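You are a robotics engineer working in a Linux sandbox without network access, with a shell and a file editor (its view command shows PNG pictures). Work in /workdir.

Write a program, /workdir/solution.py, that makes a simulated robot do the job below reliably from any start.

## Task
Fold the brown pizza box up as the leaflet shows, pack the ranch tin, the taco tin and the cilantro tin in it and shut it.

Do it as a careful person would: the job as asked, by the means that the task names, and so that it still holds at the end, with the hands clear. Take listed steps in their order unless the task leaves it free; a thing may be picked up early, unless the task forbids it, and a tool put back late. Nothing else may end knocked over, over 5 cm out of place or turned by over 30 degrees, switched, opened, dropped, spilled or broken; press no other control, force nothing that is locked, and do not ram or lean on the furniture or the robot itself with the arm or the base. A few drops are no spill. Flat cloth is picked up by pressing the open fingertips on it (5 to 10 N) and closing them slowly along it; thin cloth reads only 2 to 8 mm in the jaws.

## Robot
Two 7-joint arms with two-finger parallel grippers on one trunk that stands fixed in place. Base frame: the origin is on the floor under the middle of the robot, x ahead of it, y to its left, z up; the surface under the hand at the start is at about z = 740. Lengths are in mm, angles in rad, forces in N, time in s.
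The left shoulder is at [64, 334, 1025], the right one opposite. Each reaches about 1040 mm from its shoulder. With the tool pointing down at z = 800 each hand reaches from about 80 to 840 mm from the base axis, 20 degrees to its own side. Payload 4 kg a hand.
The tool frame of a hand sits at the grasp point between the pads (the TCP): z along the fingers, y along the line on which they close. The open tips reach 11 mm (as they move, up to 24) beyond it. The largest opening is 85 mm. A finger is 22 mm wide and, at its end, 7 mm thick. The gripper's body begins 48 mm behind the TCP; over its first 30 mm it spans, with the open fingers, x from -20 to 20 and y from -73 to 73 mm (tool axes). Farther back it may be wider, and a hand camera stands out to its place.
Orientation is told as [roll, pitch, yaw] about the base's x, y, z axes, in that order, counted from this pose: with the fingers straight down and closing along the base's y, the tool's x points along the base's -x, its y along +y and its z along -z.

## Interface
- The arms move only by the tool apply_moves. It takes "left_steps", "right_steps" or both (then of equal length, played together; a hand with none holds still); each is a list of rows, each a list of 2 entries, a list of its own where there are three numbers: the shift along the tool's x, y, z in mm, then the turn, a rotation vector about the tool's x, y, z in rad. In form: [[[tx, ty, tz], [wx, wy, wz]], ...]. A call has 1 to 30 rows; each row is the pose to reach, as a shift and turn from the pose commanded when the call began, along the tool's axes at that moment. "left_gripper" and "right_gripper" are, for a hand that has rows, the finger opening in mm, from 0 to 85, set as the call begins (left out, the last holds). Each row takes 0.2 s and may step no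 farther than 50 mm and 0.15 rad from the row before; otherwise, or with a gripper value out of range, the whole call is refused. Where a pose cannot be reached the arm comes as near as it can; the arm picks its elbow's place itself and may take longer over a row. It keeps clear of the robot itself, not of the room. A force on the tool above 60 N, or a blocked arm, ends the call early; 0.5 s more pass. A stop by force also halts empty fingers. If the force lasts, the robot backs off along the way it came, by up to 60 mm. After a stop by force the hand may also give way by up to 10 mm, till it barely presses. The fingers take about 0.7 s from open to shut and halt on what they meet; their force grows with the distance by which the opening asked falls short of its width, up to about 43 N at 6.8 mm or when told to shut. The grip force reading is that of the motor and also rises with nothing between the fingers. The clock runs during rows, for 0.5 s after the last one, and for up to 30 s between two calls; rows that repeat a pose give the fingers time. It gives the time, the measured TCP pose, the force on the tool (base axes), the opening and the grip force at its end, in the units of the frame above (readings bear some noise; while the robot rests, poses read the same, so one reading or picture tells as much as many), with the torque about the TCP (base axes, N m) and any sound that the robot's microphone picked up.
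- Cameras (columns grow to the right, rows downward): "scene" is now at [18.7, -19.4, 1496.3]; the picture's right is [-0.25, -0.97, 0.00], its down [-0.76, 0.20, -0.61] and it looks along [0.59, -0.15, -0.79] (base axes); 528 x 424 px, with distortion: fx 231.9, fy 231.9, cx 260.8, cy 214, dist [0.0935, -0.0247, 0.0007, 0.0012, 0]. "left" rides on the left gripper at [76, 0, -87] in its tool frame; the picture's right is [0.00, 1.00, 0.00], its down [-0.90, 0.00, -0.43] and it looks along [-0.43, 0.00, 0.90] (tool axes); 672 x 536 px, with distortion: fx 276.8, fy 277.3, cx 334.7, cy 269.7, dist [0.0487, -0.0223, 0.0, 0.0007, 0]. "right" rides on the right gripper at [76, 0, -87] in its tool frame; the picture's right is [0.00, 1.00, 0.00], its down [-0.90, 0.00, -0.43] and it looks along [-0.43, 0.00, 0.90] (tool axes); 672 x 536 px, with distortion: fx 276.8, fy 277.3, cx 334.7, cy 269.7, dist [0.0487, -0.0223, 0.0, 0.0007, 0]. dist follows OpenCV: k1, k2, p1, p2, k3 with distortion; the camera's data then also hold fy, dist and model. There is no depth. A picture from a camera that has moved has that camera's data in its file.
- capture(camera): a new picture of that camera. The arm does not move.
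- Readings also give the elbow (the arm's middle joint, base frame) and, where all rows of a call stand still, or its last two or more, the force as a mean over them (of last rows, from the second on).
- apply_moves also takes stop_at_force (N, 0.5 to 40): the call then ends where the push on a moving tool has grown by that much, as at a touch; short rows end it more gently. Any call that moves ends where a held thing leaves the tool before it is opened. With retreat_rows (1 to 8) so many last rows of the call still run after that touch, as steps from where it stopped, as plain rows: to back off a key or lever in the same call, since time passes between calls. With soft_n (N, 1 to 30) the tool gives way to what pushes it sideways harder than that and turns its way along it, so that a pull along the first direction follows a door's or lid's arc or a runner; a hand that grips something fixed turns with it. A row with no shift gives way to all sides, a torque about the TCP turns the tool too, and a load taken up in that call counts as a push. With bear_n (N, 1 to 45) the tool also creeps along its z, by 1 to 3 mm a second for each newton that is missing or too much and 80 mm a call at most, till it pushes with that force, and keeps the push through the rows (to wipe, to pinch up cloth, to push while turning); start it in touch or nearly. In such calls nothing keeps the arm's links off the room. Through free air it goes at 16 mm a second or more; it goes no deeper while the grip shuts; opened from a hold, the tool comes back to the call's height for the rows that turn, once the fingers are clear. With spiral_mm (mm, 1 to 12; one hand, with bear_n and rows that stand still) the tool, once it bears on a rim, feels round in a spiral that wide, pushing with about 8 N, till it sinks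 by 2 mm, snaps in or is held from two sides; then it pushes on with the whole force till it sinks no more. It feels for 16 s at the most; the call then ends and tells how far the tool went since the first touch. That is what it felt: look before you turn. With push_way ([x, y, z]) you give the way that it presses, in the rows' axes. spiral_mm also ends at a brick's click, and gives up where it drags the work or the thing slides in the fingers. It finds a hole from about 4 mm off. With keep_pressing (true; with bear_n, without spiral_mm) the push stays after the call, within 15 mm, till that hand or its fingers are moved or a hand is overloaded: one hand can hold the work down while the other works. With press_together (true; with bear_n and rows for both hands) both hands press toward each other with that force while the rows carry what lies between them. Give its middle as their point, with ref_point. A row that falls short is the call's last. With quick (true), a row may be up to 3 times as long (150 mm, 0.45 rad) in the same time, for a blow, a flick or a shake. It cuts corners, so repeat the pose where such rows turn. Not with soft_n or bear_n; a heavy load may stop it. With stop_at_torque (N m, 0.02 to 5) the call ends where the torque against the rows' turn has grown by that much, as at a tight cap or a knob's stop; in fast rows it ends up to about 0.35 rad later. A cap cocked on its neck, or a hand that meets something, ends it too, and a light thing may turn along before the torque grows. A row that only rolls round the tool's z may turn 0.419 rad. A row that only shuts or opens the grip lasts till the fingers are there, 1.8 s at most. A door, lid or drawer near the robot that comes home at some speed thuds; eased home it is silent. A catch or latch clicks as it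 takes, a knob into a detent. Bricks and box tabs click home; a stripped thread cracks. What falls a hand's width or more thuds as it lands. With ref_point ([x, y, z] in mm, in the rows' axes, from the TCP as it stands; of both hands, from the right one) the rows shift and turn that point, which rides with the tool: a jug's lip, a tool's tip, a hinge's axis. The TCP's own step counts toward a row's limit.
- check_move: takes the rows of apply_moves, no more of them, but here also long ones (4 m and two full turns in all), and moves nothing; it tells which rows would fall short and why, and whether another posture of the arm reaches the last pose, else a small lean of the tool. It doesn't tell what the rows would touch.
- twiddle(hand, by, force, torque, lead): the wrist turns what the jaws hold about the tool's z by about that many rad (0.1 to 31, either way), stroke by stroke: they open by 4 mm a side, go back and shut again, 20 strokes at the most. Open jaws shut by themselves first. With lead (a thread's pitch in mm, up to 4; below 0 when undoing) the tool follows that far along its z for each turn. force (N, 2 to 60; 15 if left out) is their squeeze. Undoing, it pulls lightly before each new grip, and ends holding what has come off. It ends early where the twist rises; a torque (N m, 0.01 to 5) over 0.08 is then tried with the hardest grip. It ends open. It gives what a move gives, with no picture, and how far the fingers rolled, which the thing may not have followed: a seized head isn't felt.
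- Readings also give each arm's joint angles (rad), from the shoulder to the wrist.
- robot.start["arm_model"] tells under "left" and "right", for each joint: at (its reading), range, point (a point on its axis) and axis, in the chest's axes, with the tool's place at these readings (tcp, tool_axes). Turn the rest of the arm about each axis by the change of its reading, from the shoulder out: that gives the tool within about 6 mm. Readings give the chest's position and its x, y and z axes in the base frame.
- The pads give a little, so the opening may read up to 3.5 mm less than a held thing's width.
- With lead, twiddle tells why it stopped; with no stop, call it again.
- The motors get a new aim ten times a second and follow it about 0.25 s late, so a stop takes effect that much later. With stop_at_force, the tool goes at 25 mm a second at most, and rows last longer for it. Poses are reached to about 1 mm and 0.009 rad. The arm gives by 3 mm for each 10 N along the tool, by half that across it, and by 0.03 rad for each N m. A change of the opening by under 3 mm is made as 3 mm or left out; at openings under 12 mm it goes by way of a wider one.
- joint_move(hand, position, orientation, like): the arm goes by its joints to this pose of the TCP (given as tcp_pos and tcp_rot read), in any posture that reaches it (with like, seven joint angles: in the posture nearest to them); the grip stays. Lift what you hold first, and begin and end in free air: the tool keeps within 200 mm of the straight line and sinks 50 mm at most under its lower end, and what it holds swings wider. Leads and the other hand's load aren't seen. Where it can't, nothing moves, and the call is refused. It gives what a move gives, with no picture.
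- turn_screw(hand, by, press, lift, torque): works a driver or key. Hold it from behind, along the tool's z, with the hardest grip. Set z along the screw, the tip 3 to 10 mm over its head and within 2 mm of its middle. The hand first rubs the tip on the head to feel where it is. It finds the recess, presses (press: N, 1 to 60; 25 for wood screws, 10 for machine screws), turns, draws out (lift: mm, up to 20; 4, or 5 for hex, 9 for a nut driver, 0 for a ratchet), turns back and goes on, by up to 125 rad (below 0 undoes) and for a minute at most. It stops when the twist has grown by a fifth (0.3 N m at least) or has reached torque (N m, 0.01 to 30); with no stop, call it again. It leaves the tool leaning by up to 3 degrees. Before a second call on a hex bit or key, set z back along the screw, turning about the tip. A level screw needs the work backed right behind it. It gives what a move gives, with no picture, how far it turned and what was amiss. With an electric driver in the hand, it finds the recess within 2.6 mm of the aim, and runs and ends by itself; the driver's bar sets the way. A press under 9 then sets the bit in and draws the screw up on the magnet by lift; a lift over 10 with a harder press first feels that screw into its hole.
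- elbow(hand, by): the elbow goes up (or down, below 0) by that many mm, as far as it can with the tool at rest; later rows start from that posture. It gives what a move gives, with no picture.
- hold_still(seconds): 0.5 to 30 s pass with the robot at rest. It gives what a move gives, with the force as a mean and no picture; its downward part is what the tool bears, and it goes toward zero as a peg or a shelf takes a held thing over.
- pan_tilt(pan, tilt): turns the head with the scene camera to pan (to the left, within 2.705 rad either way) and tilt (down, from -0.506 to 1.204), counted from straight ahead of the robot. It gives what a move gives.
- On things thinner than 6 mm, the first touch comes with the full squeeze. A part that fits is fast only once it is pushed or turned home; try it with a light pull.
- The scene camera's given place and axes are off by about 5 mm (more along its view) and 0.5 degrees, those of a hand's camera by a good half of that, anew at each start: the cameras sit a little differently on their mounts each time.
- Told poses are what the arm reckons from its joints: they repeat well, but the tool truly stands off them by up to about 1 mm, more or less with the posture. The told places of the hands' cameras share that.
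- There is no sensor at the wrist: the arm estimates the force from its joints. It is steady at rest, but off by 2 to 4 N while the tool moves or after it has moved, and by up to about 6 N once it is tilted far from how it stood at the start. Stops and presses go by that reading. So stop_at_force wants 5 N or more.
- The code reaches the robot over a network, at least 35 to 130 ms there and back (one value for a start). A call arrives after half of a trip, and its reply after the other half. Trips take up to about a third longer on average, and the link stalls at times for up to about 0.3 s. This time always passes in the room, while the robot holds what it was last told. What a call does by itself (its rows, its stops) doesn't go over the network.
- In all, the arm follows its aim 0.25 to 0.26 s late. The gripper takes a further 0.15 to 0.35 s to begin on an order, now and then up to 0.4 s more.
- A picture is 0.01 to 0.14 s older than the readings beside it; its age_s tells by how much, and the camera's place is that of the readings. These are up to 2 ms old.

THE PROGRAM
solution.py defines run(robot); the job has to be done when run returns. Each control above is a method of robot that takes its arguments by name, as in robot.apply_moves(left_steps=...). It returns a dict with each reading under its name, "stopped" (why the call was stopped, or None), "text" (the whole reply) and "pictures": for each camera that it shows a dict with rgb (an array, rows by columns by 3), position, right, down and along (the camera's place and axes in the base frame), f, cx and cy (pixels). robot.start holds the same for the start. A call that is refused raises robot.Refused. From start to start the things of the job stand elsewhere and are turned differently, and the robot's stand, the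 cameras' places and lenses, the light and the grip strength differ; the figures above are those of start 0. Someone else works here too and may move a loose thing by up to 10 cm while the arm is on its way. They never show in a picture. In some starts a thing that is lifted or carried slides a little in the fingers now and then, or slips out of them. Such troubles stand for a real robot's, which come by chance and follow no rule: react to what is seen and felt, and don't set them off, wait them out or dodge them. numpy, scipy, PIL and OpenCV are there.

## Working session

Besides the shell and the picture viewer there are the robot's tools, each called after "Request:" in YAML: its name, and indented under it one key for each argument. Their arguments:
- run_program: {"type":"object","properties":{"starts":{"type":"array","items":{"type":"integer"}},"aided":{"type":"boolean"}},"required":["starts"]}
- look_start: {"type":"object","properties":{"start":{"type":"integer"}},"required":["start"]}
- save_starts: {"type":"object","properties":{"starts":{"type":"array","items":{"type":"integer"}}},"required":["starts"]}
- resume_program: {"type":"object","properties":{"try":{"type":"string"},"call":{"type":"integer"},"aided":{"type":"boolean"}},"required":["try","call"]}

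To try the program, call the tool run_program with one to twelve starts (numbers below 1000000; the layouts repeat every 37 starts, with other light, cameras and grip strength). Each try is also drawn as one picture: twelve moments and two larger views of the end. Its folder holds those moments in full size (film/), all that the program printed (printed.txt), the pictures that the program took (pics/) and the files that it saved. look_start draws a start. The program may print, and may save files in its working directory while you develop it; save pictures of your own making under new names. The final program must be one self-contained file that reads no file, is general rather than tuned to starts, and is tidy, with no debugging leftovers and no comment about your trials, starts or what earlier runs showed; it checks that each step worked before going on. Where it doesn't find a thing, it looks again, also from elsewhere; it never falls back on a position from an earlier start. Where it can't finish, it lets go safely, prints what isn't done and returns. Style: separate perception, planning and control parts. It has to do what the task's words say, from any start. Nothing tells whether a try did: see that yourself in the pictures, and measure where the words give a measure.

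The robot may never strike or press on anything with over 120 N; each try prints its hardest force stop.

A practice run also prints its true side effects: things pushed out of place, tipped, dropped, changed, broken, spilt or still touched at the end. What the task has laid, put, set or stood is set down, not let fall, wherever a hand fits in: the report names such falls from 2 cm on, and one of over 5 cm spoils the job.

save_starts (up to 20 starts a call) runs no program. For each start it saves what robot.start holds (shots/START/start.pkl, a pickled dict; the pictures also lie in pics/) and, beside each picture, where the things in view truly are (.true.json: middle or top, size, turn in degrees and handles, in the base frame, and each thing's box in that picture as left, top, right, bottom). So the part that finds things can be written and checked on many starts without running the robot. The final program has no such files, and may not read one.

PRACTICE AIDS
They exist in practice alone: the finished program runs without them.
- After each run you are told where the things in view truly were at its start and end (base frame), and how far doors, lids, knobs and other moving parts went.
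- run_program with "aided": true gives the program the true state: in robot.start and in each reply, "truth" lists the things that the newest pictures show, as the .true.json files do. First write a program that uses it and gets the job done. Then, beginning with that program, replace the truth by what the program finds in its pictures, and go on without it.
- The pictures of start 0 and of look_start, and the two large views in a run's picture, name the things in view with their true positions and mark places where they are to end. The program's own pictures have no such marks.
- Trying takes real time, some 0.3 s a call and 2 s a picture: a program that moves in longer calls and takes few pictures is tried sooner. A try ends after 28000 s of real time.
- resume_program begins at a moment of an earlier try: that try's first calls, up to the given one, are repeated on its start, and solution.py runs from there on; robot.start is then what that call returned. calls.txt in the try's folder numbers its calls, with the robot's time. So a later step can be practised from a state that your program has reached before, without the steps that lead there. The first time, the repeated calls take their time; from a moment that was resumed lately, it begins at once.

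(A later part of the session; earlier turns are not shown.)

```bash
cd /workdir && cat src/60_job*
```

```text
# ======================================================================================
# The job
# ======================================================================================

# The least angle at which a panel, let go, counts as folded.
FOLDED = {"side": 83, "ear": 76, "wing": 87, "flap": 48, "wall": 22}


class Job:
    TRIES = 3

    def __init__(self, robot):
        self.rig = Rig(robot)
        self.left, self.right = self.rig.left, self.rig.right
        self.attempt = 0
        self.frame = self.tray_frame = self.lid_frame = None
        self.angles = {}
        self.tins, self.first_seen, self.packed = {}, {}, {}
        self.edge = self.wall_y = self.grip_tilt = None

    def steps(self):
        return [
            ("finding the blank", self.survey),
            ("lining up the cameras", self.calibrate),
            ("laying the blank out", self.lay_out),
            ("folding the sides", self.fold_sides),
            ("folding the back ears", self.fold_back_ears),
            ("folding the front ears", self.fold_front_ears),
            ("rolling the front wall", self.roll_front),
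            ("locking the front wall", self.lock_front),
            ("raising the back wall", self.raise_back),
            ("folding the wings and the flap", self.fold_lid_edges),
            ("raising the lid", self.raise_lid),
            *[(f"packing the {name} tin", partial(self.pack, name)) for name in TIN_COLOURS],
            ("checking the tins", self.check_tins),
            ("shutting the lid", self.shut),
        ]

    def run(self):
        steps = self.steps()
        for number, (what, step) in enumerate(steps):
            if not self.do(what, step):
                print("Not done: " + ", ".join(name for name, _ in steps[number:]) + ".")
                return
        print("The box is folded, packed and shut.")

    def do(self, what, step):
        """Try a step till it works, as long as both hands get clear after each failure."""
        for self.attempt in range(self.TRIES):
            try:
                step()
                return True
            except Trouble as trouble:
                print(f"Trouble with {what}: {trouble}.")
            last = self.attempt == self.TRIES - 1
            # One hand may be caught under the other, so the first gets a second go.
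            self.let_go(self.right, last)
            if not all([self.let_go(self.left, last), self.let_go(self.right, last)]):
                break
        return False

    def let_go(self, arm, for_good):
        """Lift a hand off the card. A tin is kept for the next try, or else set down."""
        try:
            arm.aim = arm.unloaded()
            if arm is self.right and self.holds_tin():
                if not for_good:
                    arm.rise(RIM_Z + 25)
                    return True
                arm.touch_down(TABLE, Way(arm.tip(TABLE) * (1, 1, 0), arm.aim.R, gap=TIN_WIDTH))
                arm.grip(TIN_RELEASE)
            elif 1.5 < arm.gap < 20:
                arm.grip(30)
            arm.rise(130)
            arm.aim = arm.pose
            return True
        except Trouble as trouble:
            print(f"The {arm.name} hand is not clear: {trouble}.")
            return False

    # ---- looking

    def look(self, arm, unsure=()):
        """Find the box again from where a hand is, leaving out the panels whose angles are unsure."""
        def sure(name):
            return not any(hangs_from(name, root) for root in unsure)

        for _ in range(3):
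            picture = arm.look()
            fit = fit_box([picture], self.angles, self.frame, sure)
            if fit.quality < 0.62 or fit.support < 12:
                guesses = search_box(picture, self.angles, self.frame, 130, 30, sure)
                fit = max([fit] + [fit_box([picture], self.angles, guess, sure) for guess in guesses],
                          key=lambda f: f.support * f.quality)
            if fit.quality > 0.45 and fit.support > 12:
                self.frame = fit.frame
                return picture
            arm.move(Pose(arm.aim.p + 50 * UP, arm.aim.R))
        raise Trouble("the box is not to be seen")

    def folded(self, name):
        return self.angles.get(name, 0) >= FOLDED[name.split()[-1]]

    def check_folds(self, picture, names):
        for name in names:
            self.angles[name] = measure_fold(picture, self.frame, self.angles, name)
        for name in names:
            if not self.folded(name):
                raise Trouble(f"the {name} shows at {self.angles[name]:.0f} degrees")

    def note_sides(self, picture):
        for name in pair("side"):
            self.angles[name] = measure_fold(picture, self.frame, self.angles, name) or self.angles[name]

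    def note_tins(self, picture):
        for name in TIN_COLOURS:
            tin = find_tin(picture, name)
            if tin and tin.likeness > 0.45 and np.hypot(*tin.foot[:2]) < 1150:
                if name not in self.tins or tin.likeness > self.tins[name].likeness:
                    self.tins[name] = tin

    # ---- the blank

    def survey(self):
        shown = self.rig.robot.start["pictures"]
        pictures = [Picture(shown["left"]), Picture(shown["right"])]
        others = [(self.left, 450, 0), (self.right, 520, -290), (self.left, 600, 100), (self.left, 330, 0)]
        fits = []
        for looked in range(len(pictures) + len(others)):
            if looked >= len(pictures):
                if max(fit.support for fit in fits) > 45 and len(self.tins) == len(TIN_COLOURS):
                    break
                arm, x, y = others.pop(0)
                arm.follow(TABLE, Way((x, y, 300), tool_axes(0)))
                pictures.append(arm.look())
            picture = pictures[looked]
            self.note_tins(picture)
            if not fits or max(fit.support for fit in fits) < 70:
                guesses = search_box(picture, {}, Frame(540, -40, 0), 260, 50)
                fits += [fit_box([picture], {}, guess) for guess in guesses]
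        best = max(fits, key=lambda fit: fit.support)
        if best.support < 35 or best.quality < 0.45:
            raise Trouble("the blank is not to be seen")
        if len(self.tins) < len(TIN_COLOURS):
            raise Trouble("not all the tins are to be seen")
        self.frame = best.frame
        self.first_seen = {name: tin.foot for name, tin in self.tins.items()}
        self.wall_y = min(foot[1] for foot in self.first_seen.values()) - 66
        self.edge = find_table_edge(pictures + [Picture(shown["scene"], cast=np.zeros(3))], self.frame)

    def calibrate(self):
        """Find how each hand's camera sits, from views of the blank with the hand spun about."""
        self.right.travel(TABLE, Way((420, -260, 280), tool_axes(0)))
        self.right.swing(TABLE, Way((400, -280, 250), tool_axes(270)))
        self.left.swing(self.frame, Way((0, 110, 170), tool_axes(90)))
        seen = []
        for arm, views, rest in (
            (self.left, ((0, 60, 90), (-70, 60, 180), (0, 100, 270)), leaning("left", 0, 260, 130)),
            (self.right, ((0, -90, 270), (-70, -30, 180), (0, 10, 90)), leaning("right", 0, -110, 130)),
        ):
            arm.mount, pictures = np.zeros(6), []
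            for x, y, spin in views:
                arm.travel(self.frame, Way((x, y, 130), tool_axes(spin)), grip=0)
                pictures.append(self.look(arm))
            fit = fit_box(pictures, {}, self.frame, calibrate=True)
            if fit.quality < 0.55:
                raise Trouble("the views of the blank do not agree")
            self.frame, arm.mount, arm.cast = fit.frame, fit.mount, measure_cast(pictures, fit.frame)
            arm.travel(self.frame, rest)
            seen += pictures
        self.tray_frame, self.lid_frame = plan_work_frames(
            self.frame, self.edge, find_clear_depth(seen, self.frame), [tin.foot for tin in self.tins.values()])

    def lay_out(self):
        """Slide the blank, under a fingertip at either end, to where it is to be folded."""
        goal, ends = self.tray_frame, {self.left: 260, self.right: -112}

        def move_both(frames, heights, force=0):
            self.rig.play({arm: [arm.pose_for(frame, leaning(arm.name, 0, y, CARD + height, (0, 0, force)))
                                 for frame in frames for height in heights] for arm, y in ends.items()})

        for _ in range(7):
            for arm, y in ends.items():
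                arm.travel(self.frame, leaning(arm.name, 0, y, 100))
            expected = self.frame
            self.look(self.right)
            if self.frame.apart(goal) < 14:
                return
            if self.frame.apart(expected) < 35:
                path, end = plan_drag(self.frame, goal)
                move_both([self.frame], (80, 45, 15, 4, 0))
                move_both([self.frame], (0, 0), 10)
                move_both(path, (0,), 10)
                move_both(path[-1:], (0, 15, 55, 95))
                self.frame = end
        raise Trouble("the blank does not follow the fingers")

    # ---- the tray

    def fold_sides(self):
        arm = self.right
        arm.travel(self.frame, leaning("right", 0, -120, 130))
        self.look(arm, pair("side"))
        holder = Holder(self.left, self.frame, 35, 45)
        for sx in (1, -1):
            name = paired("side", sx)
            if not self.folded(name):
                self.fold_side(sx, holder)
                arm.travel(self.frame, leaning("right", sx * 70, -80, 110), leaning("right", sx * 30, -70, 90))
                self.angles.update({name: 90, paired("front ear", sx): -32, paired("back ear", sx): -32})
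                self.check_folds(self.look(arm, [name]), [name])
        holder.release()
        arm.travel(self.frame, leaning("right", 0, -90, 110))

    def fold_side(self, sx, holder):
        """The card springs back, so the side is pressed well past the upright."""
        arm, frame, crease = self.right, holder.frame, side_crease(sx)
        holder.brace(9 * crease.inward)
        arm.travel(frame, leaning("right", sx * 130, -110, 110))
        if self.angles.get(paired("side", sx), 0) < 30:
            crease = raise_edge(arm, frame, crease, holder)
        aim = 144
        arm.follow(frame, *crease.sweep_over(134), crease.sweep(140, 12), *[crease.sweep(aim, 18)] * 2)
        for _ in range(5):
            aim += np.clip(0.8 * (151 - crease.angle_at(arm.tip(frame, crease.corner))), -6, 4)
            arm.follow(frame, *[crease.sweep(aim, 18)] * 4)
        arm.follow(frame, crease.sweep(141, 6), *crease.sweep_back(141))

    def fold_ear(self, arm, sx, sy):
        there, back = ear_paths(arm.name, sx, sy)
        arm.follow(self.frame, *there, step=20)
        arm.follow(self.frame, *back, step=25)

    def fold_back_ears(self):
        arm, ears = self.left, pair("back ear")
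        arm.travel(self.frame, leaning("left", 0, 130, 110))
        self.look(arm, ears)
        holder = Holder(self.right, self.frame, -35, 18)
        for sx in (1, -1):
            if not self.folded(paired("back ear", sx)):
                self.fold_ear(arm, sx, 1)
        holder.release()
        self.right.travel(self.frame, leaning("right", 0, -110, 120))
        arm.travel(self.frame, leaning("left", 0, 80, 90))
        self.angles.update(dict.fromkeys(pair("side"), 80) | dict.fromkeys(ears, 96))
        picture = self.look(arm, pair("side"))
        self.note_sides(picture)
        self.check_folds(picture, ears)

    def fold_front_ears(self):
        """Folding the ears leans the sides out, so these are pushed upright again, too."""
        arm, ears = self.right, pair("front ear")
        arm.travel(self.frame, leaning("right", 0, -110, 120))
        self.look(arm, pair("side"))
        holder = Holder(self.left, self.frame, 35, 25)
        for sx in (-1, 1):
            clear = leaning("right", sx * 110, -120, 100)
            arm.travel(self.frame, clear)
            if not self.folded(paired("front ear", sx)):
                self.fold_ear(arm, sx, -1)
            arm.follow(self.frame, clear, *straighten_path(sx), clear, step=25)
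        holder.release()
        self.left.travel(self.frame, leaning("left", 0, 150, 130))
        arm.travel(self.frame, leaning("right", 0, -60, 90))
        self.angles.update(dict.fromkeys(pair("side"), 90) | dict.fromkeys(ears, 95))
        self.check_folds(self.look(arm, pair("side")), pair("side") + ears)

    def roll_front(self):
        arm, half_rolled = self.right, "inner wall" in self.angles
        if self.folded("front wall"):
            return
        if self.attempt:
            self.left.travel(self.frame, leaning("left", 0, 150, 130))
            arm.travel(self.frame, leaning("right", 0, -40, 130), grip=0)
            self.look(arm, ["front wall"])
        frame = self.frame
        arm.rise(130)
        arm.swing(frame, Way((0, -200, 130), FRONT_CREASE.R), swivel=0.85)
        holder = Holder(self.left, frame, 40, 45)
        if not half_rolled:
            holder.brace(8 * EY)
            raise_edge(arm, frame, FRONT_CREASE, holder)
            arm.follow(frame, *front_sweep_path())
        holder.brace(3 * EY)
        stages = roll_stages(half_rolled)
        arm.travel(frame, stages[0][1][0], grip=stages[0][0])
        for gap, ways in stages:
            arm.follow(frame, *ways, grip=gap, step=15)
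        for height, pull in ((6, 0), (6, 0), (6, 0), (9, 0), (12, 0), (9, 12), (9, -12), (6, 0), (6, 0)):
            arm.follow(frame, *[astride_front(-69, height, 20, (0, pull, 0))] * 7, grip=0)
            if arm.gap < 12:
                break
        if arm.gap < 6:
            raise Trouble("the front wall got away from the fingers")
        if arm.gap > 12:
            self.angles.update({"front wall": 15, "wall top": 57, "inner wall": 35})
            arm.grip(85, 6)
            raise Trouble("the inner wall does not go home")
        self.angles.update(dict.fromkeys(["front wall", *pair("side"), *pair("front ear")], 90))
        self.angles.update({"wall top": 85, "inner wall": 95})
        arm.follow(frame, *[pinching_front()] * 3)
        holder.release()
        self.left.travel(frame, leaning("left", 0, 240, 130))
        arm.follow(self.lid_frame, pinching_front(), step=15)
        self.frame = self.lid_frame
        arm.follow(self.frame, *[astride_front(-53, 10, 60)] * 5, astride_front(-53, 100, 60), grip=60)

    def view_tray(self):
        self.right.rise(100)
        self.right.travel(self.frame, leaning("right", 0, -30, 130), grip=0)
        return self.look(self.right, ["back wall"])

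    def lock_front(self):
        """Press the front wall's top till the inner wall's tabs click into their slots."""
        if self.attempt:
            self.pinch_front()
            self.unpinch_front()
        self.view_tray()
        for x in (0, 50, -50):
            if self.rig.clicks >= 2:
                return
            frame = Frame(*self.frame.world((x, 0, 0))[:2], self.frame.yaw)
            presses = [on_rim(0, press) for press in (0, 8, 16, 24, 24, 8)]
            self.right.follow(frame, *[on_rim(0, 0, height) for height in (60, 30, 5)], *presses,
                              on_rim(0, 0, 10), on_rim(0, 0, 60))
        if self.rig.clicks < 2:
            raise Trouble("the tabs did not click")

    # ---- the lid

    def pinch_front(self):
        arm = self.right
        self.view_tray()
        arm.travel(self.frame, astride_front(-65, 100, 36), grip=36)
        arm.follow(self.frame, astride_front(-65, 60, 36), astride_front(-65, 18, 36), step=25)
        arm.follow(self.frame, *[pinching_front()] * 6, grip=0)
        if not 6 < arm.gap < 12:
            raise Trouble("the fingers missed the front wall")

    def unpinch_front(self):
        self.right.follow(self.frame, *[astride_front(-65, 12, 36)] * 5, astride_front(-65, 100, 36), grip=36)

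    def swing_lid_up(self, length):
        """Tip the box so that the left fingers get under the lid, and sweep the lid upright."""
        arm, frame = self.left, self.frame
        arm.rise(170)
        arm.travel(frame, behind_lid(200), behind_lid(25), grip=0)
        self.right.follow(frame, *[pinching_front(tilt, 4) for tilt in (0, 3, 6, 9, 11)])
        arm.follow(frame, under_lid(19, length, -6), step=20)
        self.right.follow(frame, *[pinching_front(tilt, 8) for tilt in (8, 5, 2, 0)])
        angles = (*range(22, 60, 5), *range(65, 101, 10), *[108] * 6)
        arm.follow(frame, *[under_lid(angle, length) for angle in angles], step=20)
        arm.follow(frame, *[under_lid(angle, length, 0) for angle in (95, 80, 65, 50, 40)],
                   under_lid(36, length, -25), step=30)
        arm.travel(frame, over_lid(320), over_lid(200))
        self.angles["lid"] = 4
        self.check_folds(arm.look(), ["back wall"])

    def raise_back(self):
        """Crease the back wall, then lay the lid back so that the table can bear it for its own folds."""
        self.pinch_front()
        self.swing_lid_up(LID_LENGTH + FLAP_LENGTH)
        self.left.follow(self.frame, *lay_back_path(), step=30)
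        self.rig.wait(3)
        self.left.travel(self.frame, leaning("left", 0, 240, 140))
        self.angles.update({"back wall": 1, "lid": 0})
        self.unpinch_front()

    def fold_lid_edges(self):
        arm, view = self.left, leaning("left", 0, 220, 140)
        folds = {"far wing": (wing_crease(1), 168, 4), "near wing": (wing_crease(-1), 168, 4),
                 "flap": (FLAP_CREASE, 115, 3)}
        arm.travel(self.frame, view)
        self.look(arm, folds)
        arm.travel(self.frame, leaning("left", 0, 340, 120))
        self.right.travel(self.frame, leaning("right", 0, -60, 130), leaning("right", 0, 195, 130), grip=0)
        holder = Holder(self.right, self.frame, 195, 35, above=100)
        for name, (crease, end, dwell) in folds.items():
            if not self.folded(name):
                clear = crease.way(vec(crease.edge()[0], 320, 110))
                holder.brace(7 * crease.inward)
                arm.travel(self.frame, clear)
                if self.angles.get(name, 0) < 30:
                    crease = raise_edge(arm, self.frame, crease, holder)
                arm.follow(self.frame, *crease.sweep_over(end), crease.sweep(end, 5))
                self.rig.wait(dwell)
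                arm.follow(self.frame, *crease.sweep_back(end), clear)
                self.angles[name] = 0.57 * end
        arm.travel(self.frame, leaning("left", 0, 340, 120))
        holder.release(110)
        self.right.travel(self.frame, leaning("right", 0, 150, 130), leaning("right", 0, -60, 130))
        arm.travel(self.frame, view)
        self.check_folds(self.look(arm, folds), folds)

    def raise_lid(self):
        self.pinch_front()
        self.swing_lid_up(LID_LENGTH + 1)
        self.left.travel(self.frame, over_lid(320), behind_lid(200))
        self.unpinch_front()

    # ---- the tins

    def pack(self, name):
        self.packed.pop(name, None)
        if self.holds_tin():
            self.place_tin(name)
        else:
            self.tins[name] = self.seek_tin(name)
            if not lies_packed(self.frame.local(self.tins[name].foot)):
                self.pick_tin(name)
                self.place_tin(name)
        self.note_packed(self.view_tray(), name)
        if name not in self.packed:
            raise Trouble(f"the {name} tin does not lie well in the box")

    def check_tins(self):
        picture = self.view_tray()
        for name in TIN_COLOURS:
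            self.packed.pop(name, None)
            self.note_packed(picture, name)
        for name in TIN_COLOURS:
            if name not in self.packed:
                self.pack(name)

    def note_packed(self, picture, name):
        tin = find_tin(picture, name, CARD)
        if tin and tin.likeness > 0.6:
            self.tins[name], place = tin, self.frame.local(tin.foot)[:2]
            if lies_packed(place):
                self.packed[name] = place

    def seek_tin(self, name):
        """Look for a tin where it was last seen, then about the board and the box."""
        arm, last = self.right, self.tins[name].foot
        places = [last, (last + self.frame.origin) / 2, self.frame.origin, self.first_seen[name],
                  self.frame.world((-120, -150, 0)), self.frame.world((120, -150, 0))]
        arm.rise(130)
        arm.grip(TIN_OPENING)
        for heading in (-80, -30):
            for x, y, _ in places:
                view = Way((min(x, 720), max(y + 60, self.wall_y + 130), 160), tin_tool(heading, 10))
                arm.swing(TABLE, view, swivel=0.25)
                tin = find_standing_tin(arm.look(), name)
                if tin and tin.likeness > 0.5:
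                    return tin
        raise Trouble(f"the {name} tin is not to be seen")

    def approach_tin(self, name):
        """Come down over a tin; give the grip, or None if it or a neighbour is not where it was thought to be."""
        arm, feet = self.right, {key: TABLE.local(tin.foot) for key, tin in self.tins.items()}
        obstacles = tin_obstacles(feet[name], [feet[key] for key in feet if key != name], self.wall_y, self.frame)
        heading, tilt = plan_tin_grip(feet[name], obstacles, arm.chain.shoulder)
        for height in (60, 24):
            arm.travel(TABLE, about_tin(feet[name] + height * UP, tin_tool(heading, tilt), tilt), grip=TIN_OPENING)
            picture = arm.look()
            for other in self.tins.keys() - self.packed.keys() - {name}:
                seen = find_standing_tin(picture, other)
                self.tins[other] = seen if seen and seen.likeness > 0.8 else self.tins[other]
            self.tins[name] = find_standing_tin(picture, name) or self.seek_tin(name)
            if any(np.linalg.norm(TABLE.local(self.tins[key].foot) - feet[key]) > 10 for key in feet):
                arm.rise(70)
                return None
        return heading, tilt

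    def pick_tin(self, name):
        for _ in range(5):
            if grip := self.approach_tin(name):
                break
        else:
            raise Trouble(f"the {name} tin is not found in the same place twice")
        arm, foot, self.grip_tilt = self.right, TABLE.local(self.tins[name].foot), grip[1]

        def above(height):
            return about_tin(foot + height * UP, tin_tool(*grip), self.grip_tilt)

        arm.follow(TABLE, above(22))
        arm.touch_down(TABLE, above(0), force=10)
        if arm.tip(TABLE)[2] > above(10).tip[2]:
            raise Trouble(f"the fingers did not get down beside the {name} tin")
        arm.grip(TIN_GRIP, 5)
        self.carry(name, TABLE, above(8), above(plan_tin_lift(foot, self.frame)))

    def holds_tin(self):
        return self.right.opening == TIN_GRIP and abs(self.right.gap - TIN_WIDTH) < 4.5

    def carry(self, name, frame, *ways):
        arrived = self.holds_tin() and self.right.follow(frame, *ways, step=30, may_stop=True)
        if not (arrived and self.holds_tin()):
            self.tins[name] = Tin(TABLE.world(self.right.tip(TABLE) * (1, 1, 0)), 0.0)
            raise Trouble(f"the {name} tin is not safe in the fingers")

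    def place_tin(self, name):
        """Carry a tin low, lift it over the rim, look for room, and set it down."""
        arm, holding = self.right, partial(holding_tin, self.grip_tilt)
        wanted = TIN_PLACES[sorted(self.tins, key=lambda other: self.first_seen[other][0]).index(name)]
        if arm.tip(self.frame)[2] < RIM_Z + 12:
            self.carry(name, self.frame, holding(0, -165, 42), holding(-10, -135, RIM_Z + 15))
        self.carry(name, self.frame, holding(-25, -10, RIM_Z + 15))
        picture = self.look(arm, ["back wall"])
        for other in self.packed:
            self.note_packed(picture, other)
        place = plan_tin_place(wanted, self.packed.values())
        foot = arm.tip(self.frame) - holding(0, 0, 0).tip
        held = find_tin(picture, name, foot[2])
        slid = self.frame.local(held.foot) - foot if held and held.likeness > 0.6 else np.zeros(3)
        x, y = place - np.clip(slid[:2], -15, 15)
        self.carry(name, self.frame, holding(x, y, RIM_Z + 15), holding(x, y, 30))
        for force in (7, 10):
            arm.touch_down(self.frame, holding(x, y, -4), force)
            if arm.tip(self.frame)[2] < holding(x, y, CARD + 15).tip[2]:
                break
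        else:
            raise Trouble(f"the {name} tin does not get down to the bottom")
        self.tins[name] = Tin(self.frame.world((*place, CARD)), 0.0)
        arm.grip(TIN_RELEASE)
        arm.rise(120)

    # ---- shutting

    def shut(self):
        """The right fingers hold the front wall and guide the flap in, while the left ones bring the lid down."""
        left, right = self.left, self.right
        if self.attempt:
            left.travel(self.frame, over_lid(320), behind_lid(200), grip=0)
            self.view_tray()
        frame = self.frame
        rim = Frame(*frame.world(1.5 * self.attempt * EY)[:2], frame.yaw)

        def lower_lid(angle, lean=None):
            paths = {left: left.through([left.pose_for(frame, on_lid(angle))], 15)}
            if lean is not None:
                paths[right] = right.through([right.pose_for(rim, on_rim(lean))], 15)
            self.rig.play(paths)
            if left.force(frame)[2] > 15:
                raise Trouble("the lid is caught")

        right.follow(rim, *[on_rim(15, 0, height) for height in (60, 30, 5)],
                     *[on_rim(15, press) for press in (0, 8, 16, 20)], on_rim(20), on_rim(25), grip=0)
        left.follow(frame, under_lid(36, LID_LENGTH, -25), under_lid(38, LID_LENGTH, -4))
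        left.follow(frame, *[under_lid(angle, LID_LENGTH) for angle in range(44, 81, 9)],
                    *[on_lid(angle) for angle in (*range(80, 151, 10), 154)], step=20)
        for angle, lean in ((153, 18), (151, 11), (149, 4), (148, -3), (153, -3), (157, -3), (161, -3),
                            (165, -2), (168, 2), (171, 7), (173, 13)):
            lower_lid(angle, lean)
        right.follow(rim, on_rim(15, 8), on_rim(15, 0), on_rim(15, 0, 6), leaning("right", 0, -105, 70),
                     leaning("right", 0, -130, 120))
        for angle in (176, 179, 181):
            lower_lid(angle)
        left.rise(150)
        left.travel(frame, leaning("left", 0, 250, 200))
        right.travel(frame, leaning("right", 0, -50, 110))
        if not lid_is_down(self.look(right, ["back wall"]), self.frame, self.angles):
            raise Trouble("the lid does not stay down")
        right.travel(frame, leaning("right", 0, -130, 200))


def run(robot):
    Job(robot).run()
```

```bash
cd /workdir && cat src/10_geometry.py src/20_model.py src/30_perception.py
```

```text
"""Fold a pizza box from its flat blank, pack three seasoning tins in it and shut it.

Parts: geometry, the model of the box, perception, planning, control, and the job.
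Lengths are in mm and forces in N; angles are in degrees unless said otherwise.
"""
import re
from collections import namedtuple
from functools import partial

import cv2
import numpy as np
from scipy.ndimage import gaussian_filter1d
from scipy.spatial.transform import Rotation

# ======================================================================================
# Geometry
# ======================================================================================

DEG = np.pi / 180
EX, EY, UP = np.eye(3)
TABLE_Z = 740.0
POINTING_DOWN = np.diag([-1.0, 1.0, -1.0])

Pose = namedtuple("Pose", "p R")


class Trouble(Exception):
    """A step could not be done."""


def vec(*values):
    return np.array(values, float)


def unit(v):
    return v / (np.linalg.norm(v, axis=-1, keepdims=True) + 1e-12)


def turn(axis, angle):
    return Rotation.from_rotvec(np.asarray(axis) * angle * DEG).as_matrix()


def tool_axes(spin, lean=0.0):
    """A tool pointing down, spun about the vertical, with its top then leant toward -y."""
    return turn(EX, lean) @ turn(UP, spin) @ POINTING_DOWN


class Frame:
    """A frame that stands on the table top."""

    def __init__(self, x, y, yaw):
        self.x, self.y, self.yaw = float(x), float(y), float(yaw)
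        self.origin = vec(x, y, TABLE_Z)
        self.R = turn(UP, yaw)

    def world(self, points):
        return np.asarray(points, float) @ self.R.T + self.origin

    def local(self, points):
        return (np.asarray(points, float) - self.origin) @ self.R

    def changed(self, dx, dy, dyaw=0.0):
        return Frame(self.x + dx, self.y + dy, self.yaw + dyaw)

    def apart(self, other):
        """About how far the box's panels lie apart in the two frames."""
        return np.hypot(self.x - other.x, self.y - other.y) + 200 * DEG * abs(self.yaw - other.yaw)

    def toward(self, other, share):
        return self.changed(*(share * vec(other.x - self.x, other.y - self.y, other.yaw - self.yaw)))

    def path_to(self, other, step):
        count = int(self.apart(other) / step) + 1
        return [self.toward(other, k / count) for k in range(1, count + 1)]


TABLE = Frame(0, 0, 0)


# ======================================================================================
# The box
#
# Box frame: the origin is under the middle of the bottom, y runs toward the lid and x away
# from the robot. The sign sx picks the far (+1) or the near (-1) one of two like panels.
# ======================================================================================

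CARD = 3.0
SIDE_X, SIDE_LENGTH = 91.4, 49.6
WALL_Y, WALL_HEIGHT = 86.6, 49.0
FRONT_LENGTH = 104.1
LID_X, LID_LENGTH = 87.0, 162.8
WING_LENGTH, FLAP_LENGTH = 41.0, 40.2
FLAP_Y = WALL_Y + WALL_HEIGHT + LID_LENGTH
RIM_Y, RIM_Z = -83.2, 52.0
TIN_RADIUS, TIN_HEIGHT, BOARD_HEIGHT = 26.0, 20.0, 8.0

# The outline is given as the blank lies flat, from one end of the hinge round to the other;
# "out" points from the hinge across the panel and "cuts" numbers the outline's free edges.
Panel = namedtuple("Panel", "parent out outline cuts")


def paired(name, sx):
    return ("far " if sx > 0 else "near ") + name


def pair(name):
    return [paired(name, 1), paired(name, -1)]


def make_panels():
    def across(half):
        return half + [(-x, y) for x, y in half[::-1]]

    panels = {
        "bottom": Panel(None, EY, across([(91.4, -86.6), (91.4, 86.6)]), ()),
        "front wall": Panel("bottom", -EY, across([(91.4, -86.6), (91.4, -135.6)]), (0, 2)),
        "wall top": Panel("front wall", -EY, across([(88.5, -135.6), (88.5, -142.3)]), ()),
        "inner wall": Panel("wall top", -EY, across([(88.5, -142.3), (85.5, -190.7)]), (0, 1, 2)),
        "back wall": Panel("bottom", EY, across([(91.4, 86.6), (91.4, 135.7)]), (0, 2)),
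        "lid": Panel("back wall", EY, across([(87, 135.7), (87, 298.5)]), ()),
        "flap": Panel("lid", EY, across([(81, 298.5), (70, 338.7)]), (0, 1, 2)),
    }
    for sx in (1, -1):
        side = paired("side", sx)
        for name, parent, out, outline, cuts in (
            ("side", "bottom", sx * EX, [(91.4, -83.2), (141, -83.2), (141, 83.2), (91.4, 83.2)], (1,)),
            ("front ear", side, -EY,
             [(94.5, -83.2), (94.5, -143.5), (129.5, -143.5), (139.5, -122), (139.5, -83.2)], (1, 2, 3)),
            ("back ear", side, EY,
             [(94.5, 83.2), (94.5, 139), (129.5, 139), (139.5, 119), (139.5, 83.2)], (1, 2, 3)),
            ("wing", "lid", sx * EX,
             [(87, 140), (104, 153), (128, 186), (128, 275), (87, 291)], (1, 2, 3)),
        ):
            panels[paired(name, sx)] = Panel(parent, out, [(sx * x, y) for x, y in outline], cuts)
    return panels


PANELS = make_panels()


def panel_placements(angles):
    """For each panel the (R, t) that takes its flat points to the box frame at these fold angles."""
    placed = {"bottom": (np.eye(3), np.zeros(3))}
    for name, panel in PANELS.items():
        if panel.parent:
            R, t = placed[panel.parent]
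            hinge = vec(*panel.outline[0], CARD / 2)
            fold = turn(np.cross(panel.out, UP), angles.get(name, 0.0))
            placed[name] = (R @ fold, t + R @ (hinge - fold @ hinge))
    return placed


def lies_flat(name, angles):
    return name is None or (abs(angles.get(name, 0.0)) < 8 and lies_flat(PANELS[name].parent, angles))


def hangs_from(name, root):
    return name is not None and (name == root or hangs_from(PANELS[name].parent, root))


# ======================================================================================
# Perception
# ======================================================================================

CREASE, OUTLINE, EDGE = range(3)
BRIGHT, TINT, CLEAR = range(3)
MOUNT_SPREAD = vec(3, 3, 3, 0.006, 0.006, 0.006)
# Colours are log red, green and blue against grey; the tint is red less blue.
CARD_COLOUR, GRIPPER_COLOUR = vec(0.38, 0.23, 0), vec(0.10, 0.06, 0)
GREY_TINT = 0.24


class Picture:
    """A picture as log brightness and brown tint, with the camera that took it.

    A mount is a correction of the told camera: a shift, and a turn in rad, in its own axes.
    Till a hand camera's colour cast is known, it is guessed from the gripper's black body.
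    """

    def __init__(self, data, mount=None, cast=None):
        self.data = data
        self.mount = np.zeros(6) if mount is None else mount
        raw = np.log(np.asarray(data["rgb"], np.float32) + 4)
        self.cast = raw[490:530, 290:380].mean((0, 1)) - GRIPPER_COLOUR if cast is None else cast
        self.colour = raw - (self.cast - self.cast.mean()).astype(np.float32)
        tint = self.colour[..., 0] - self.colour[..., 2]
        foreign = (cv2.GaussianBlur(tint, (0, 0), 2) < GREY_TINT).astype(np.uint8)
        foreign = cv2.dilate(cv2.erode(foreign, np.ones((5, 5))), np.ones((9, 9)))
        self.layers = np.dstack([self.colour.mean(2), tint, 1 - foreign]).astype(np.float32)

    def camera(self, mount=None):
        """The camera's place, and its axes as rows."""
        mount = self.mount if mount is None else mount
        told = np.array([self.data[k] for k in ("right", "down", "along")], float)
        axes = Rotation.from_rotvec(mount[3:]).as_matrix().T @ told
        return np.array(self.data["position"], float) + mount[:3] @ told, axes

    def project(self, points):
        place, axes = self.camera()
        x, y, z = np.moveaxis((points - place) @ axes.T, -1, 0)
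        x, y = x / np.maximum(z, 1), y / np.maximum(z, 1)
        k1, k2, p1, p2, k3 = self.data.get("dist", np.zeros(5))
        r2 = np.minimum(x * x + y * y, 3.0)
        gain = 1 + r2 * (k1 + r2 * (k2 + r2 * k3))
        u = x * gain + 2 * p1 * x * y + p2 * (r2 + 2 * x * x)
        v = y * gain + 2 * p2 * x * y + p1 * (r2 + 2 * y * y)
        u = np.where((z > 1) & (r2 < 3), u * self.data["f"] + self.data["cx"], -100)
        v = np.where((z > 1) & (r2 < 3), v * self.data.get("fy", self.data["f"]) + self.data["cy"], -100)
        return u.astype(np.float32), v.astype(np.float32)

    def sample(self, points, image=None):
        """The image's values where these points show; outside the picture they are zero."""
        u, v = self.project(points.reshape(len(points), -1, 3))
        values = cv2.remap(self.layers if image is None else image, u, v, cv2.INTER_LINEAR)
        return values.reshape(*points.shape[:-1], -1)

    def top_view(self, xs, ys, height, image=None):
        """The picture laid on a level plane above the table; rows go with xs, columns with ys."""
        x, y = np.meshgrid(xs, ys, indexing="ij")
        return self.sample(np.dstack([x, y, np.full(x.shape, TABLE_Z + height)]), image)


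def measure_cast(pictures, blank):
    """The colour cast of the camera that took these pictures of the flat blank."""
    points = blank.world([[(x, y, CARD) for x in range(-70, 71, 10)] for y in range(-170, 281, 10)])
    shown = np.vstack([(picture.sample(points, picture.colour) + picture.cast)[picture.sample(points)[..., CLEAR] > 0.9]
                       for picture in pictures])
    return np.median(shown - shown.mean(1, keepdims=True), 0) - CARD_COLOUR


class Marks:
    """The lines that show on the box at given fold angles, cut into short pieces."""

    PIECE = 22.0

    def __init__(self, angles, wanted=lambda name: True, hinges=True):
        self.placed = panel_placements(angles)
        rows = []
        for name, kind, a, b, outward in self.lines(angles, hinges):
            if wanted(name):
                R, t = self.placed[name]
                count = max(1, round(np.linalg.norm(b - a) / self.PIECE))
                for i in range(count):
                    rows.append((R @ (a + (b - a) * (i + 0.5) / count) + t, R @ (b - a) / count,
                                 R @ outward, kind, name))
        self.centre, self.span, self.outward, self.kind, self.panel = map(np.array, zip(*rows))

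    @staticmethod
    def lines(angles, hinges):
        for name, panel in PANELS.items():
            flat = lies_flat(name, angles)
            corners = np.array([(x, y, CARD if flat else CARD / 2) for x, y in panel.outline])
            for i in panel.cuts:
                a, b = corners[i], corners[i + 1]
                outward = unit(np.cross(b - a, UP))
                outward *= np.sign(outward @ (a - corners.mean(0)))
                if flat and name in ("front wall", "back wall"):
                    if lies_flat(paired("side", a[0]), angles):
                        yield name, CREASE, a + 1.7 * outward, b + 1.7 * outward, outward
                        continue
                yield name, OUTLINE if flat else EDGE, a, b, outward
            if panel.parent and hinges:
                a, b = corners[0], corners[-1]
                if flat:
                    yield name, CREASE, a, b, panel.out
                elif name == "wall top":
                    yield name, EDGE, a + vec(0, 1.5, -1.5), b + vec(0, 1.5, -1.5), panel.out
                    yield name, EDGE, a + vec(0, -8.2, -1.5), b + vec(0, -8.2, -1.5), panel.out
                elif abs(angles.get(name, 0.0)) > 30 and name != "inner wall":
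                    yield name, EDGE, a, b, panel.out
        if lies_flat("front wall", angles):
            for sx in (1, -1):
                yield "bottom", CREASE, vec(sx * 33, -81.7, CARD), vec(sx * 69, -81.7, CARD), EY

    def hidden(self, eye):
        """Which pieces lie behind another panel, seen from this point of the box frame."""
        hidden = np.zeros(len(self.centre), bool)
        for name, (R, t) in self.placed.items():
            start, ends = R.T @ (eye - t), (self.centre - t) @ R
            share = (CARD / 2 - start[2]) / (ends[:, 2] - start[2] + 1e-9)
            hit = start + share[:, None] * (ends - start)
            corners = np.array(PANELS[name].outline, float)
            edges, to_hit = np.roll(corners, -1, 0) - corners, hit[:, None, :2] - corners
            sides = edges[:, 0] * to_hit[..., 1] - edges[:, 1] * to_hit[..., 0]
            inside = (sides > 0).all(1) | (sides < 0).all(1)
            hidden |= inside & (share > 0) & (share < 1) & (np.abs(ends[:, 2] - CARD / 2) > 5)
        return hidden


class Match:
    """How strongly a picture shows each mark, at each offset across it."""

    STEP = 0.5

    def __init__(self, picture, marks, frame, reach=9.0):
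        self.picture, self.marks = picture, marks
        self.offsets = np.arange(-reach, reach + 0.1, self.STEP)
        eye = picture.camera()[0]
        self.centre, span = frame.world(marks.centre), marks.span @ frame.R.T
        sideways = np.cross(unit(span), unit(self.centre - eye))
        self.across = unit(sideways)
        self.across *= np.where((self.across * (marks.outward @ frame.R.T)).sum(1) < 0, -1, 1)[:, None]
        margin = 10
        wide = np.arange(-reach - margin * self.STEP, reach + margin * self.STEP + 0.1, self.STEP)
        values = picture.sample(self.centre[:, None, None]
                                + span[:, None, None] * np.linspace(-0.45, 0.45, 14)[:, None, None]
                                + self.across[:, None, None] * wide[:, None])
        profile = values.mean(1)

        def slope(layer, width, order):
            steps = width / self.STEP
            smooth = gaussian_filter1d(profile[..., layer], steps, axis=1, mode="nearest")
            for _ in range(order):
                smooth = np.gradient(smooth, axis=1) * steps
            return smooth[:, margin:-margin]

        responses = {
            CREASE: slope(BRIGHT, 1.7, 2) / 0.022,
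            OUTLINE: slope(TINT, 1.7, 1) / 0.04,
            EDGE: np.maximum(slope(BRIGHT, 1.5, 2) / 0.08,
                             np.hypot(slope(BRIGHT, 1.2, 1) / 0.09, slope(TINT, 1.7, 1) / 0.08)),
        }
        self.response = np.tanh(np.choose(marks.kind[:, None], [responses[k] for k in range(3)]))
        self.seen = ((values[..., CLEAR].min(1)[:, np.abs(wide) < 7] > 0.5).all(1)
                     & (np.linalg.norm(sideways, axis=1) > 0.3) & ~marks.hidden(frame.local(eye)))
        self.response[~self.seen] = 0

    def strength(self, shifts=0.0, slack=1.5):
        """Each mark's best response near the given offset, and where that is."""
        near = np.exp(-0.5 * ((self.offsets - np.reshape(shifts, (-1, 1))) / slack) ** 2)
        weighted = self.response * near
        best = weighted.argmax(1)
        around = np.clip(best[:, None] + np.arange(-2, 3), 0, len(self.offsets) - 1)
        mass = np.maximum(np.take_along_axis(self.response, around, 1), 0) ** 4 + 1e-9
        return np.maximum(weighted.max(1), 0), (self.offsets[around] * mass).sum(1) / mass.sum(1)

    def shifts(self, frame, mount):
        """How far across each mark would show in this frame and with this camera mount."""
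        place, axes = self.picture.camera(mount)
        place0, axes0 = self.picture.camera()
        shown = (frame.world(self.marks.centre) - place) @ axes.T @ axes0 + place0
        return ((shown - self.centre) * self.across).sum(1)


Fit = namedtuple("Fit", "frame mount quality support")


def fit_box(pictures, angles, frame, wanted=lambda name: True, calibrate=False):
    """Refine the box's frame on the pictures and, if asked, the mount of their common camera."""
    marks = Marks(angles, wanted)
    spread = np.r_[6, 6, 2, MOUNT_SPREAD if calibrate else []]
    trust = np.tile(np.choose(marks.kind, [1.0, 0.4, 0.5]), len(pictures))
    for first in (True, False):
        matches = [Match(picture, marks, frame, 12 if first else 7) for picture in pictures]

        def shifts(change):
            moved = frame.changed(*change[:3])
            return [m.shifts(moved, m.picture.mount + (change[3:] if calibrate else 0)) for m in matches]

        slopes = np.array([np.concatenate(shifts(c)) for c in np.diag(spread)]).T
        prior = np.r_[0, 0, 0, pictures[0].mount / MOUNT_SPREAD if calibrate else []]
        change = np.zeros(len(spread))
        if first and not calibrate:
            change = best_on_grid(matches, slopes)
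        for slack in (5, 4, 3, 3) if first and calibrate else (2.5, 2, 1.5):
            expected = (slopes @ change).reshape(len(matches), -1)
            strength, found = np.hstack([m.strength(e, slack) for m, e in zip(matches, expected)])
            weighted = slopes.T * (strength ** 2 * trust)
            change = np.linalg.solve(weighted @ slopes + np.eye(len(spread)), weighted @ found - prior)
        change *= spread
        frame = frame.changed(*change[:3])
        if calibrate:
            for picture in pictures:
                picture.mount = picture.mount + change[3:]
    seen = sum(m.seen.sum() for m in matches)
    return Fit(frame, pictures[0].mount, strength.sum() / max(seen, 8), strength.sum())


def best_on_grid(matches, slopes):
    """The change of the frame, in units of its spread, at which the marks respond most."""
    response = gaussian_filter1d(np.vstack([m.response for m in matches]), 2, axis=1)
    grid = np.stack(np.meshgrid(*[np.linspace(-1.4, 1.4, 17)] * 3), -1).reshape(-1, 3)
    index = np.round(grid @ slopes.T / Match.STEP).astype(int) + response.shape[1] // 2
    total = response[np.arange(len(response)), np.clip(index, 0, response.shape[1] - 1)].sum(1)
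    return grid[(total - 0.5 * (grid ** 2).sum(1)).argmax()]


def search_box(picture, angles, around, reach, swing, wanted=lambda name: True):
    """The frames within reach and swing of a guess in which the box's level lines show best."""
    cell, extent = 2.5, 350.0
    marks = Marks(angles, wanted)
    level = np.abs(unit(marks.span)).max(1) > 0.995
    level &= (np.abs(marks.span[:, 2]) < 2) & ((marks.centre[:, 2] < 6) | (np.abs(marks.centre[:, 2] - 51) < 4))
    level &= ~marks.hidden(around.local(picture.camera()[0])) | all(abs(a) < 8 for a in angles.values())
    half, span = round((reach + extent) / cell), round(reach / cell)
    fine = np.arange(-2 * half, 2 * half + 1) * cell / 2
    tops = {}
    for high in set(marks.centre[level, 2] > 25):
        tops[high] = cv2.pyrDown(picture.top_view(around.x + fine, around.y + fine, 51 if high else CARD))
    found = []
    for yaw in around.yaw + np.arange(-swing, swing + 0.1, 1.5):
        spin = cv2.getRotationMatrix2D((half, half), -yaw, 1)
        turned = {high: cv2.warpAffine(top, spin, top.shape[:2]) for high, top in tops.items()}
        maps, score = {}, np.zeros((2 * span + 1, 2 * span + 1), np.float32)
        for i in np.flatnonzero(level):
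            axis = int(abs(marks.span[i, 0]) > abs(marks.span[i, 1]))
            key = (marks.centre[i, 2] > 25, axis, marks.kind[i])
            if key not in maps:
                maps[key] = line_map(turned[key[0]], axis, key[2])
            row, col = half - span + np.round(marks.centre[i, :2] / cell).astype(int)
            sign = np.sign(marks.outward[i, axis]) if marks.kind[i] == OUTLINE else 1
            score += sign * maps[key][row:row + 2 * span + 1, col:col + 2 * span + 1]
        row, col = np.unravel_index(score.argmax(), score.shape)
        shift = turn(UP, yaw) @ vec(row - span, col - span, 0) * cell
        found.append((score.max(), Frame(around.x + shift[0], around.y + shift[1], yaw)))
    return [frame for _, frame in sorted(found, key=lambda pair: -pair[0])[:3]]


def line_map(top, axis, kind):
    """The response of a top view to lines of one kind that run square to the given axis."""
    def shifted(image, by):
        return np.roll(image, -by, axis)

    smooth = cv2.blur(top, (9, 1) if axis == 0 else (1, 9))
    bright, tint = smooth[..., BRIGHT], smooth[..., TINT]
    ridge = (shifted(bright, 2) + shifted(bright, -2)) / 2 - bright
    ridge -= np.abs(shifted(bright, 2) - shifted(bright, -2)) / 4
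    step = (shifted(tint, 1) + shifted(tint, 2) - shifted(tint, -1) - shifted(tint, -2)) / 2
    if kind == CREASE:
        response = ridge / 0.04
    elif kind == OUTLINE:
        response = 0.7 * step / 0.1
    else:
        response = np.maximum(ridge, np.abs(shifted(bright, 1) - shifted(bright, -1))) / 0.2
    clear = cv2.erode(smooth[..., CLEAR], np.ones((5, 5))) > 0.95
    return np.where(clear, np.tanh(response), 0).astype(np.float32)
```

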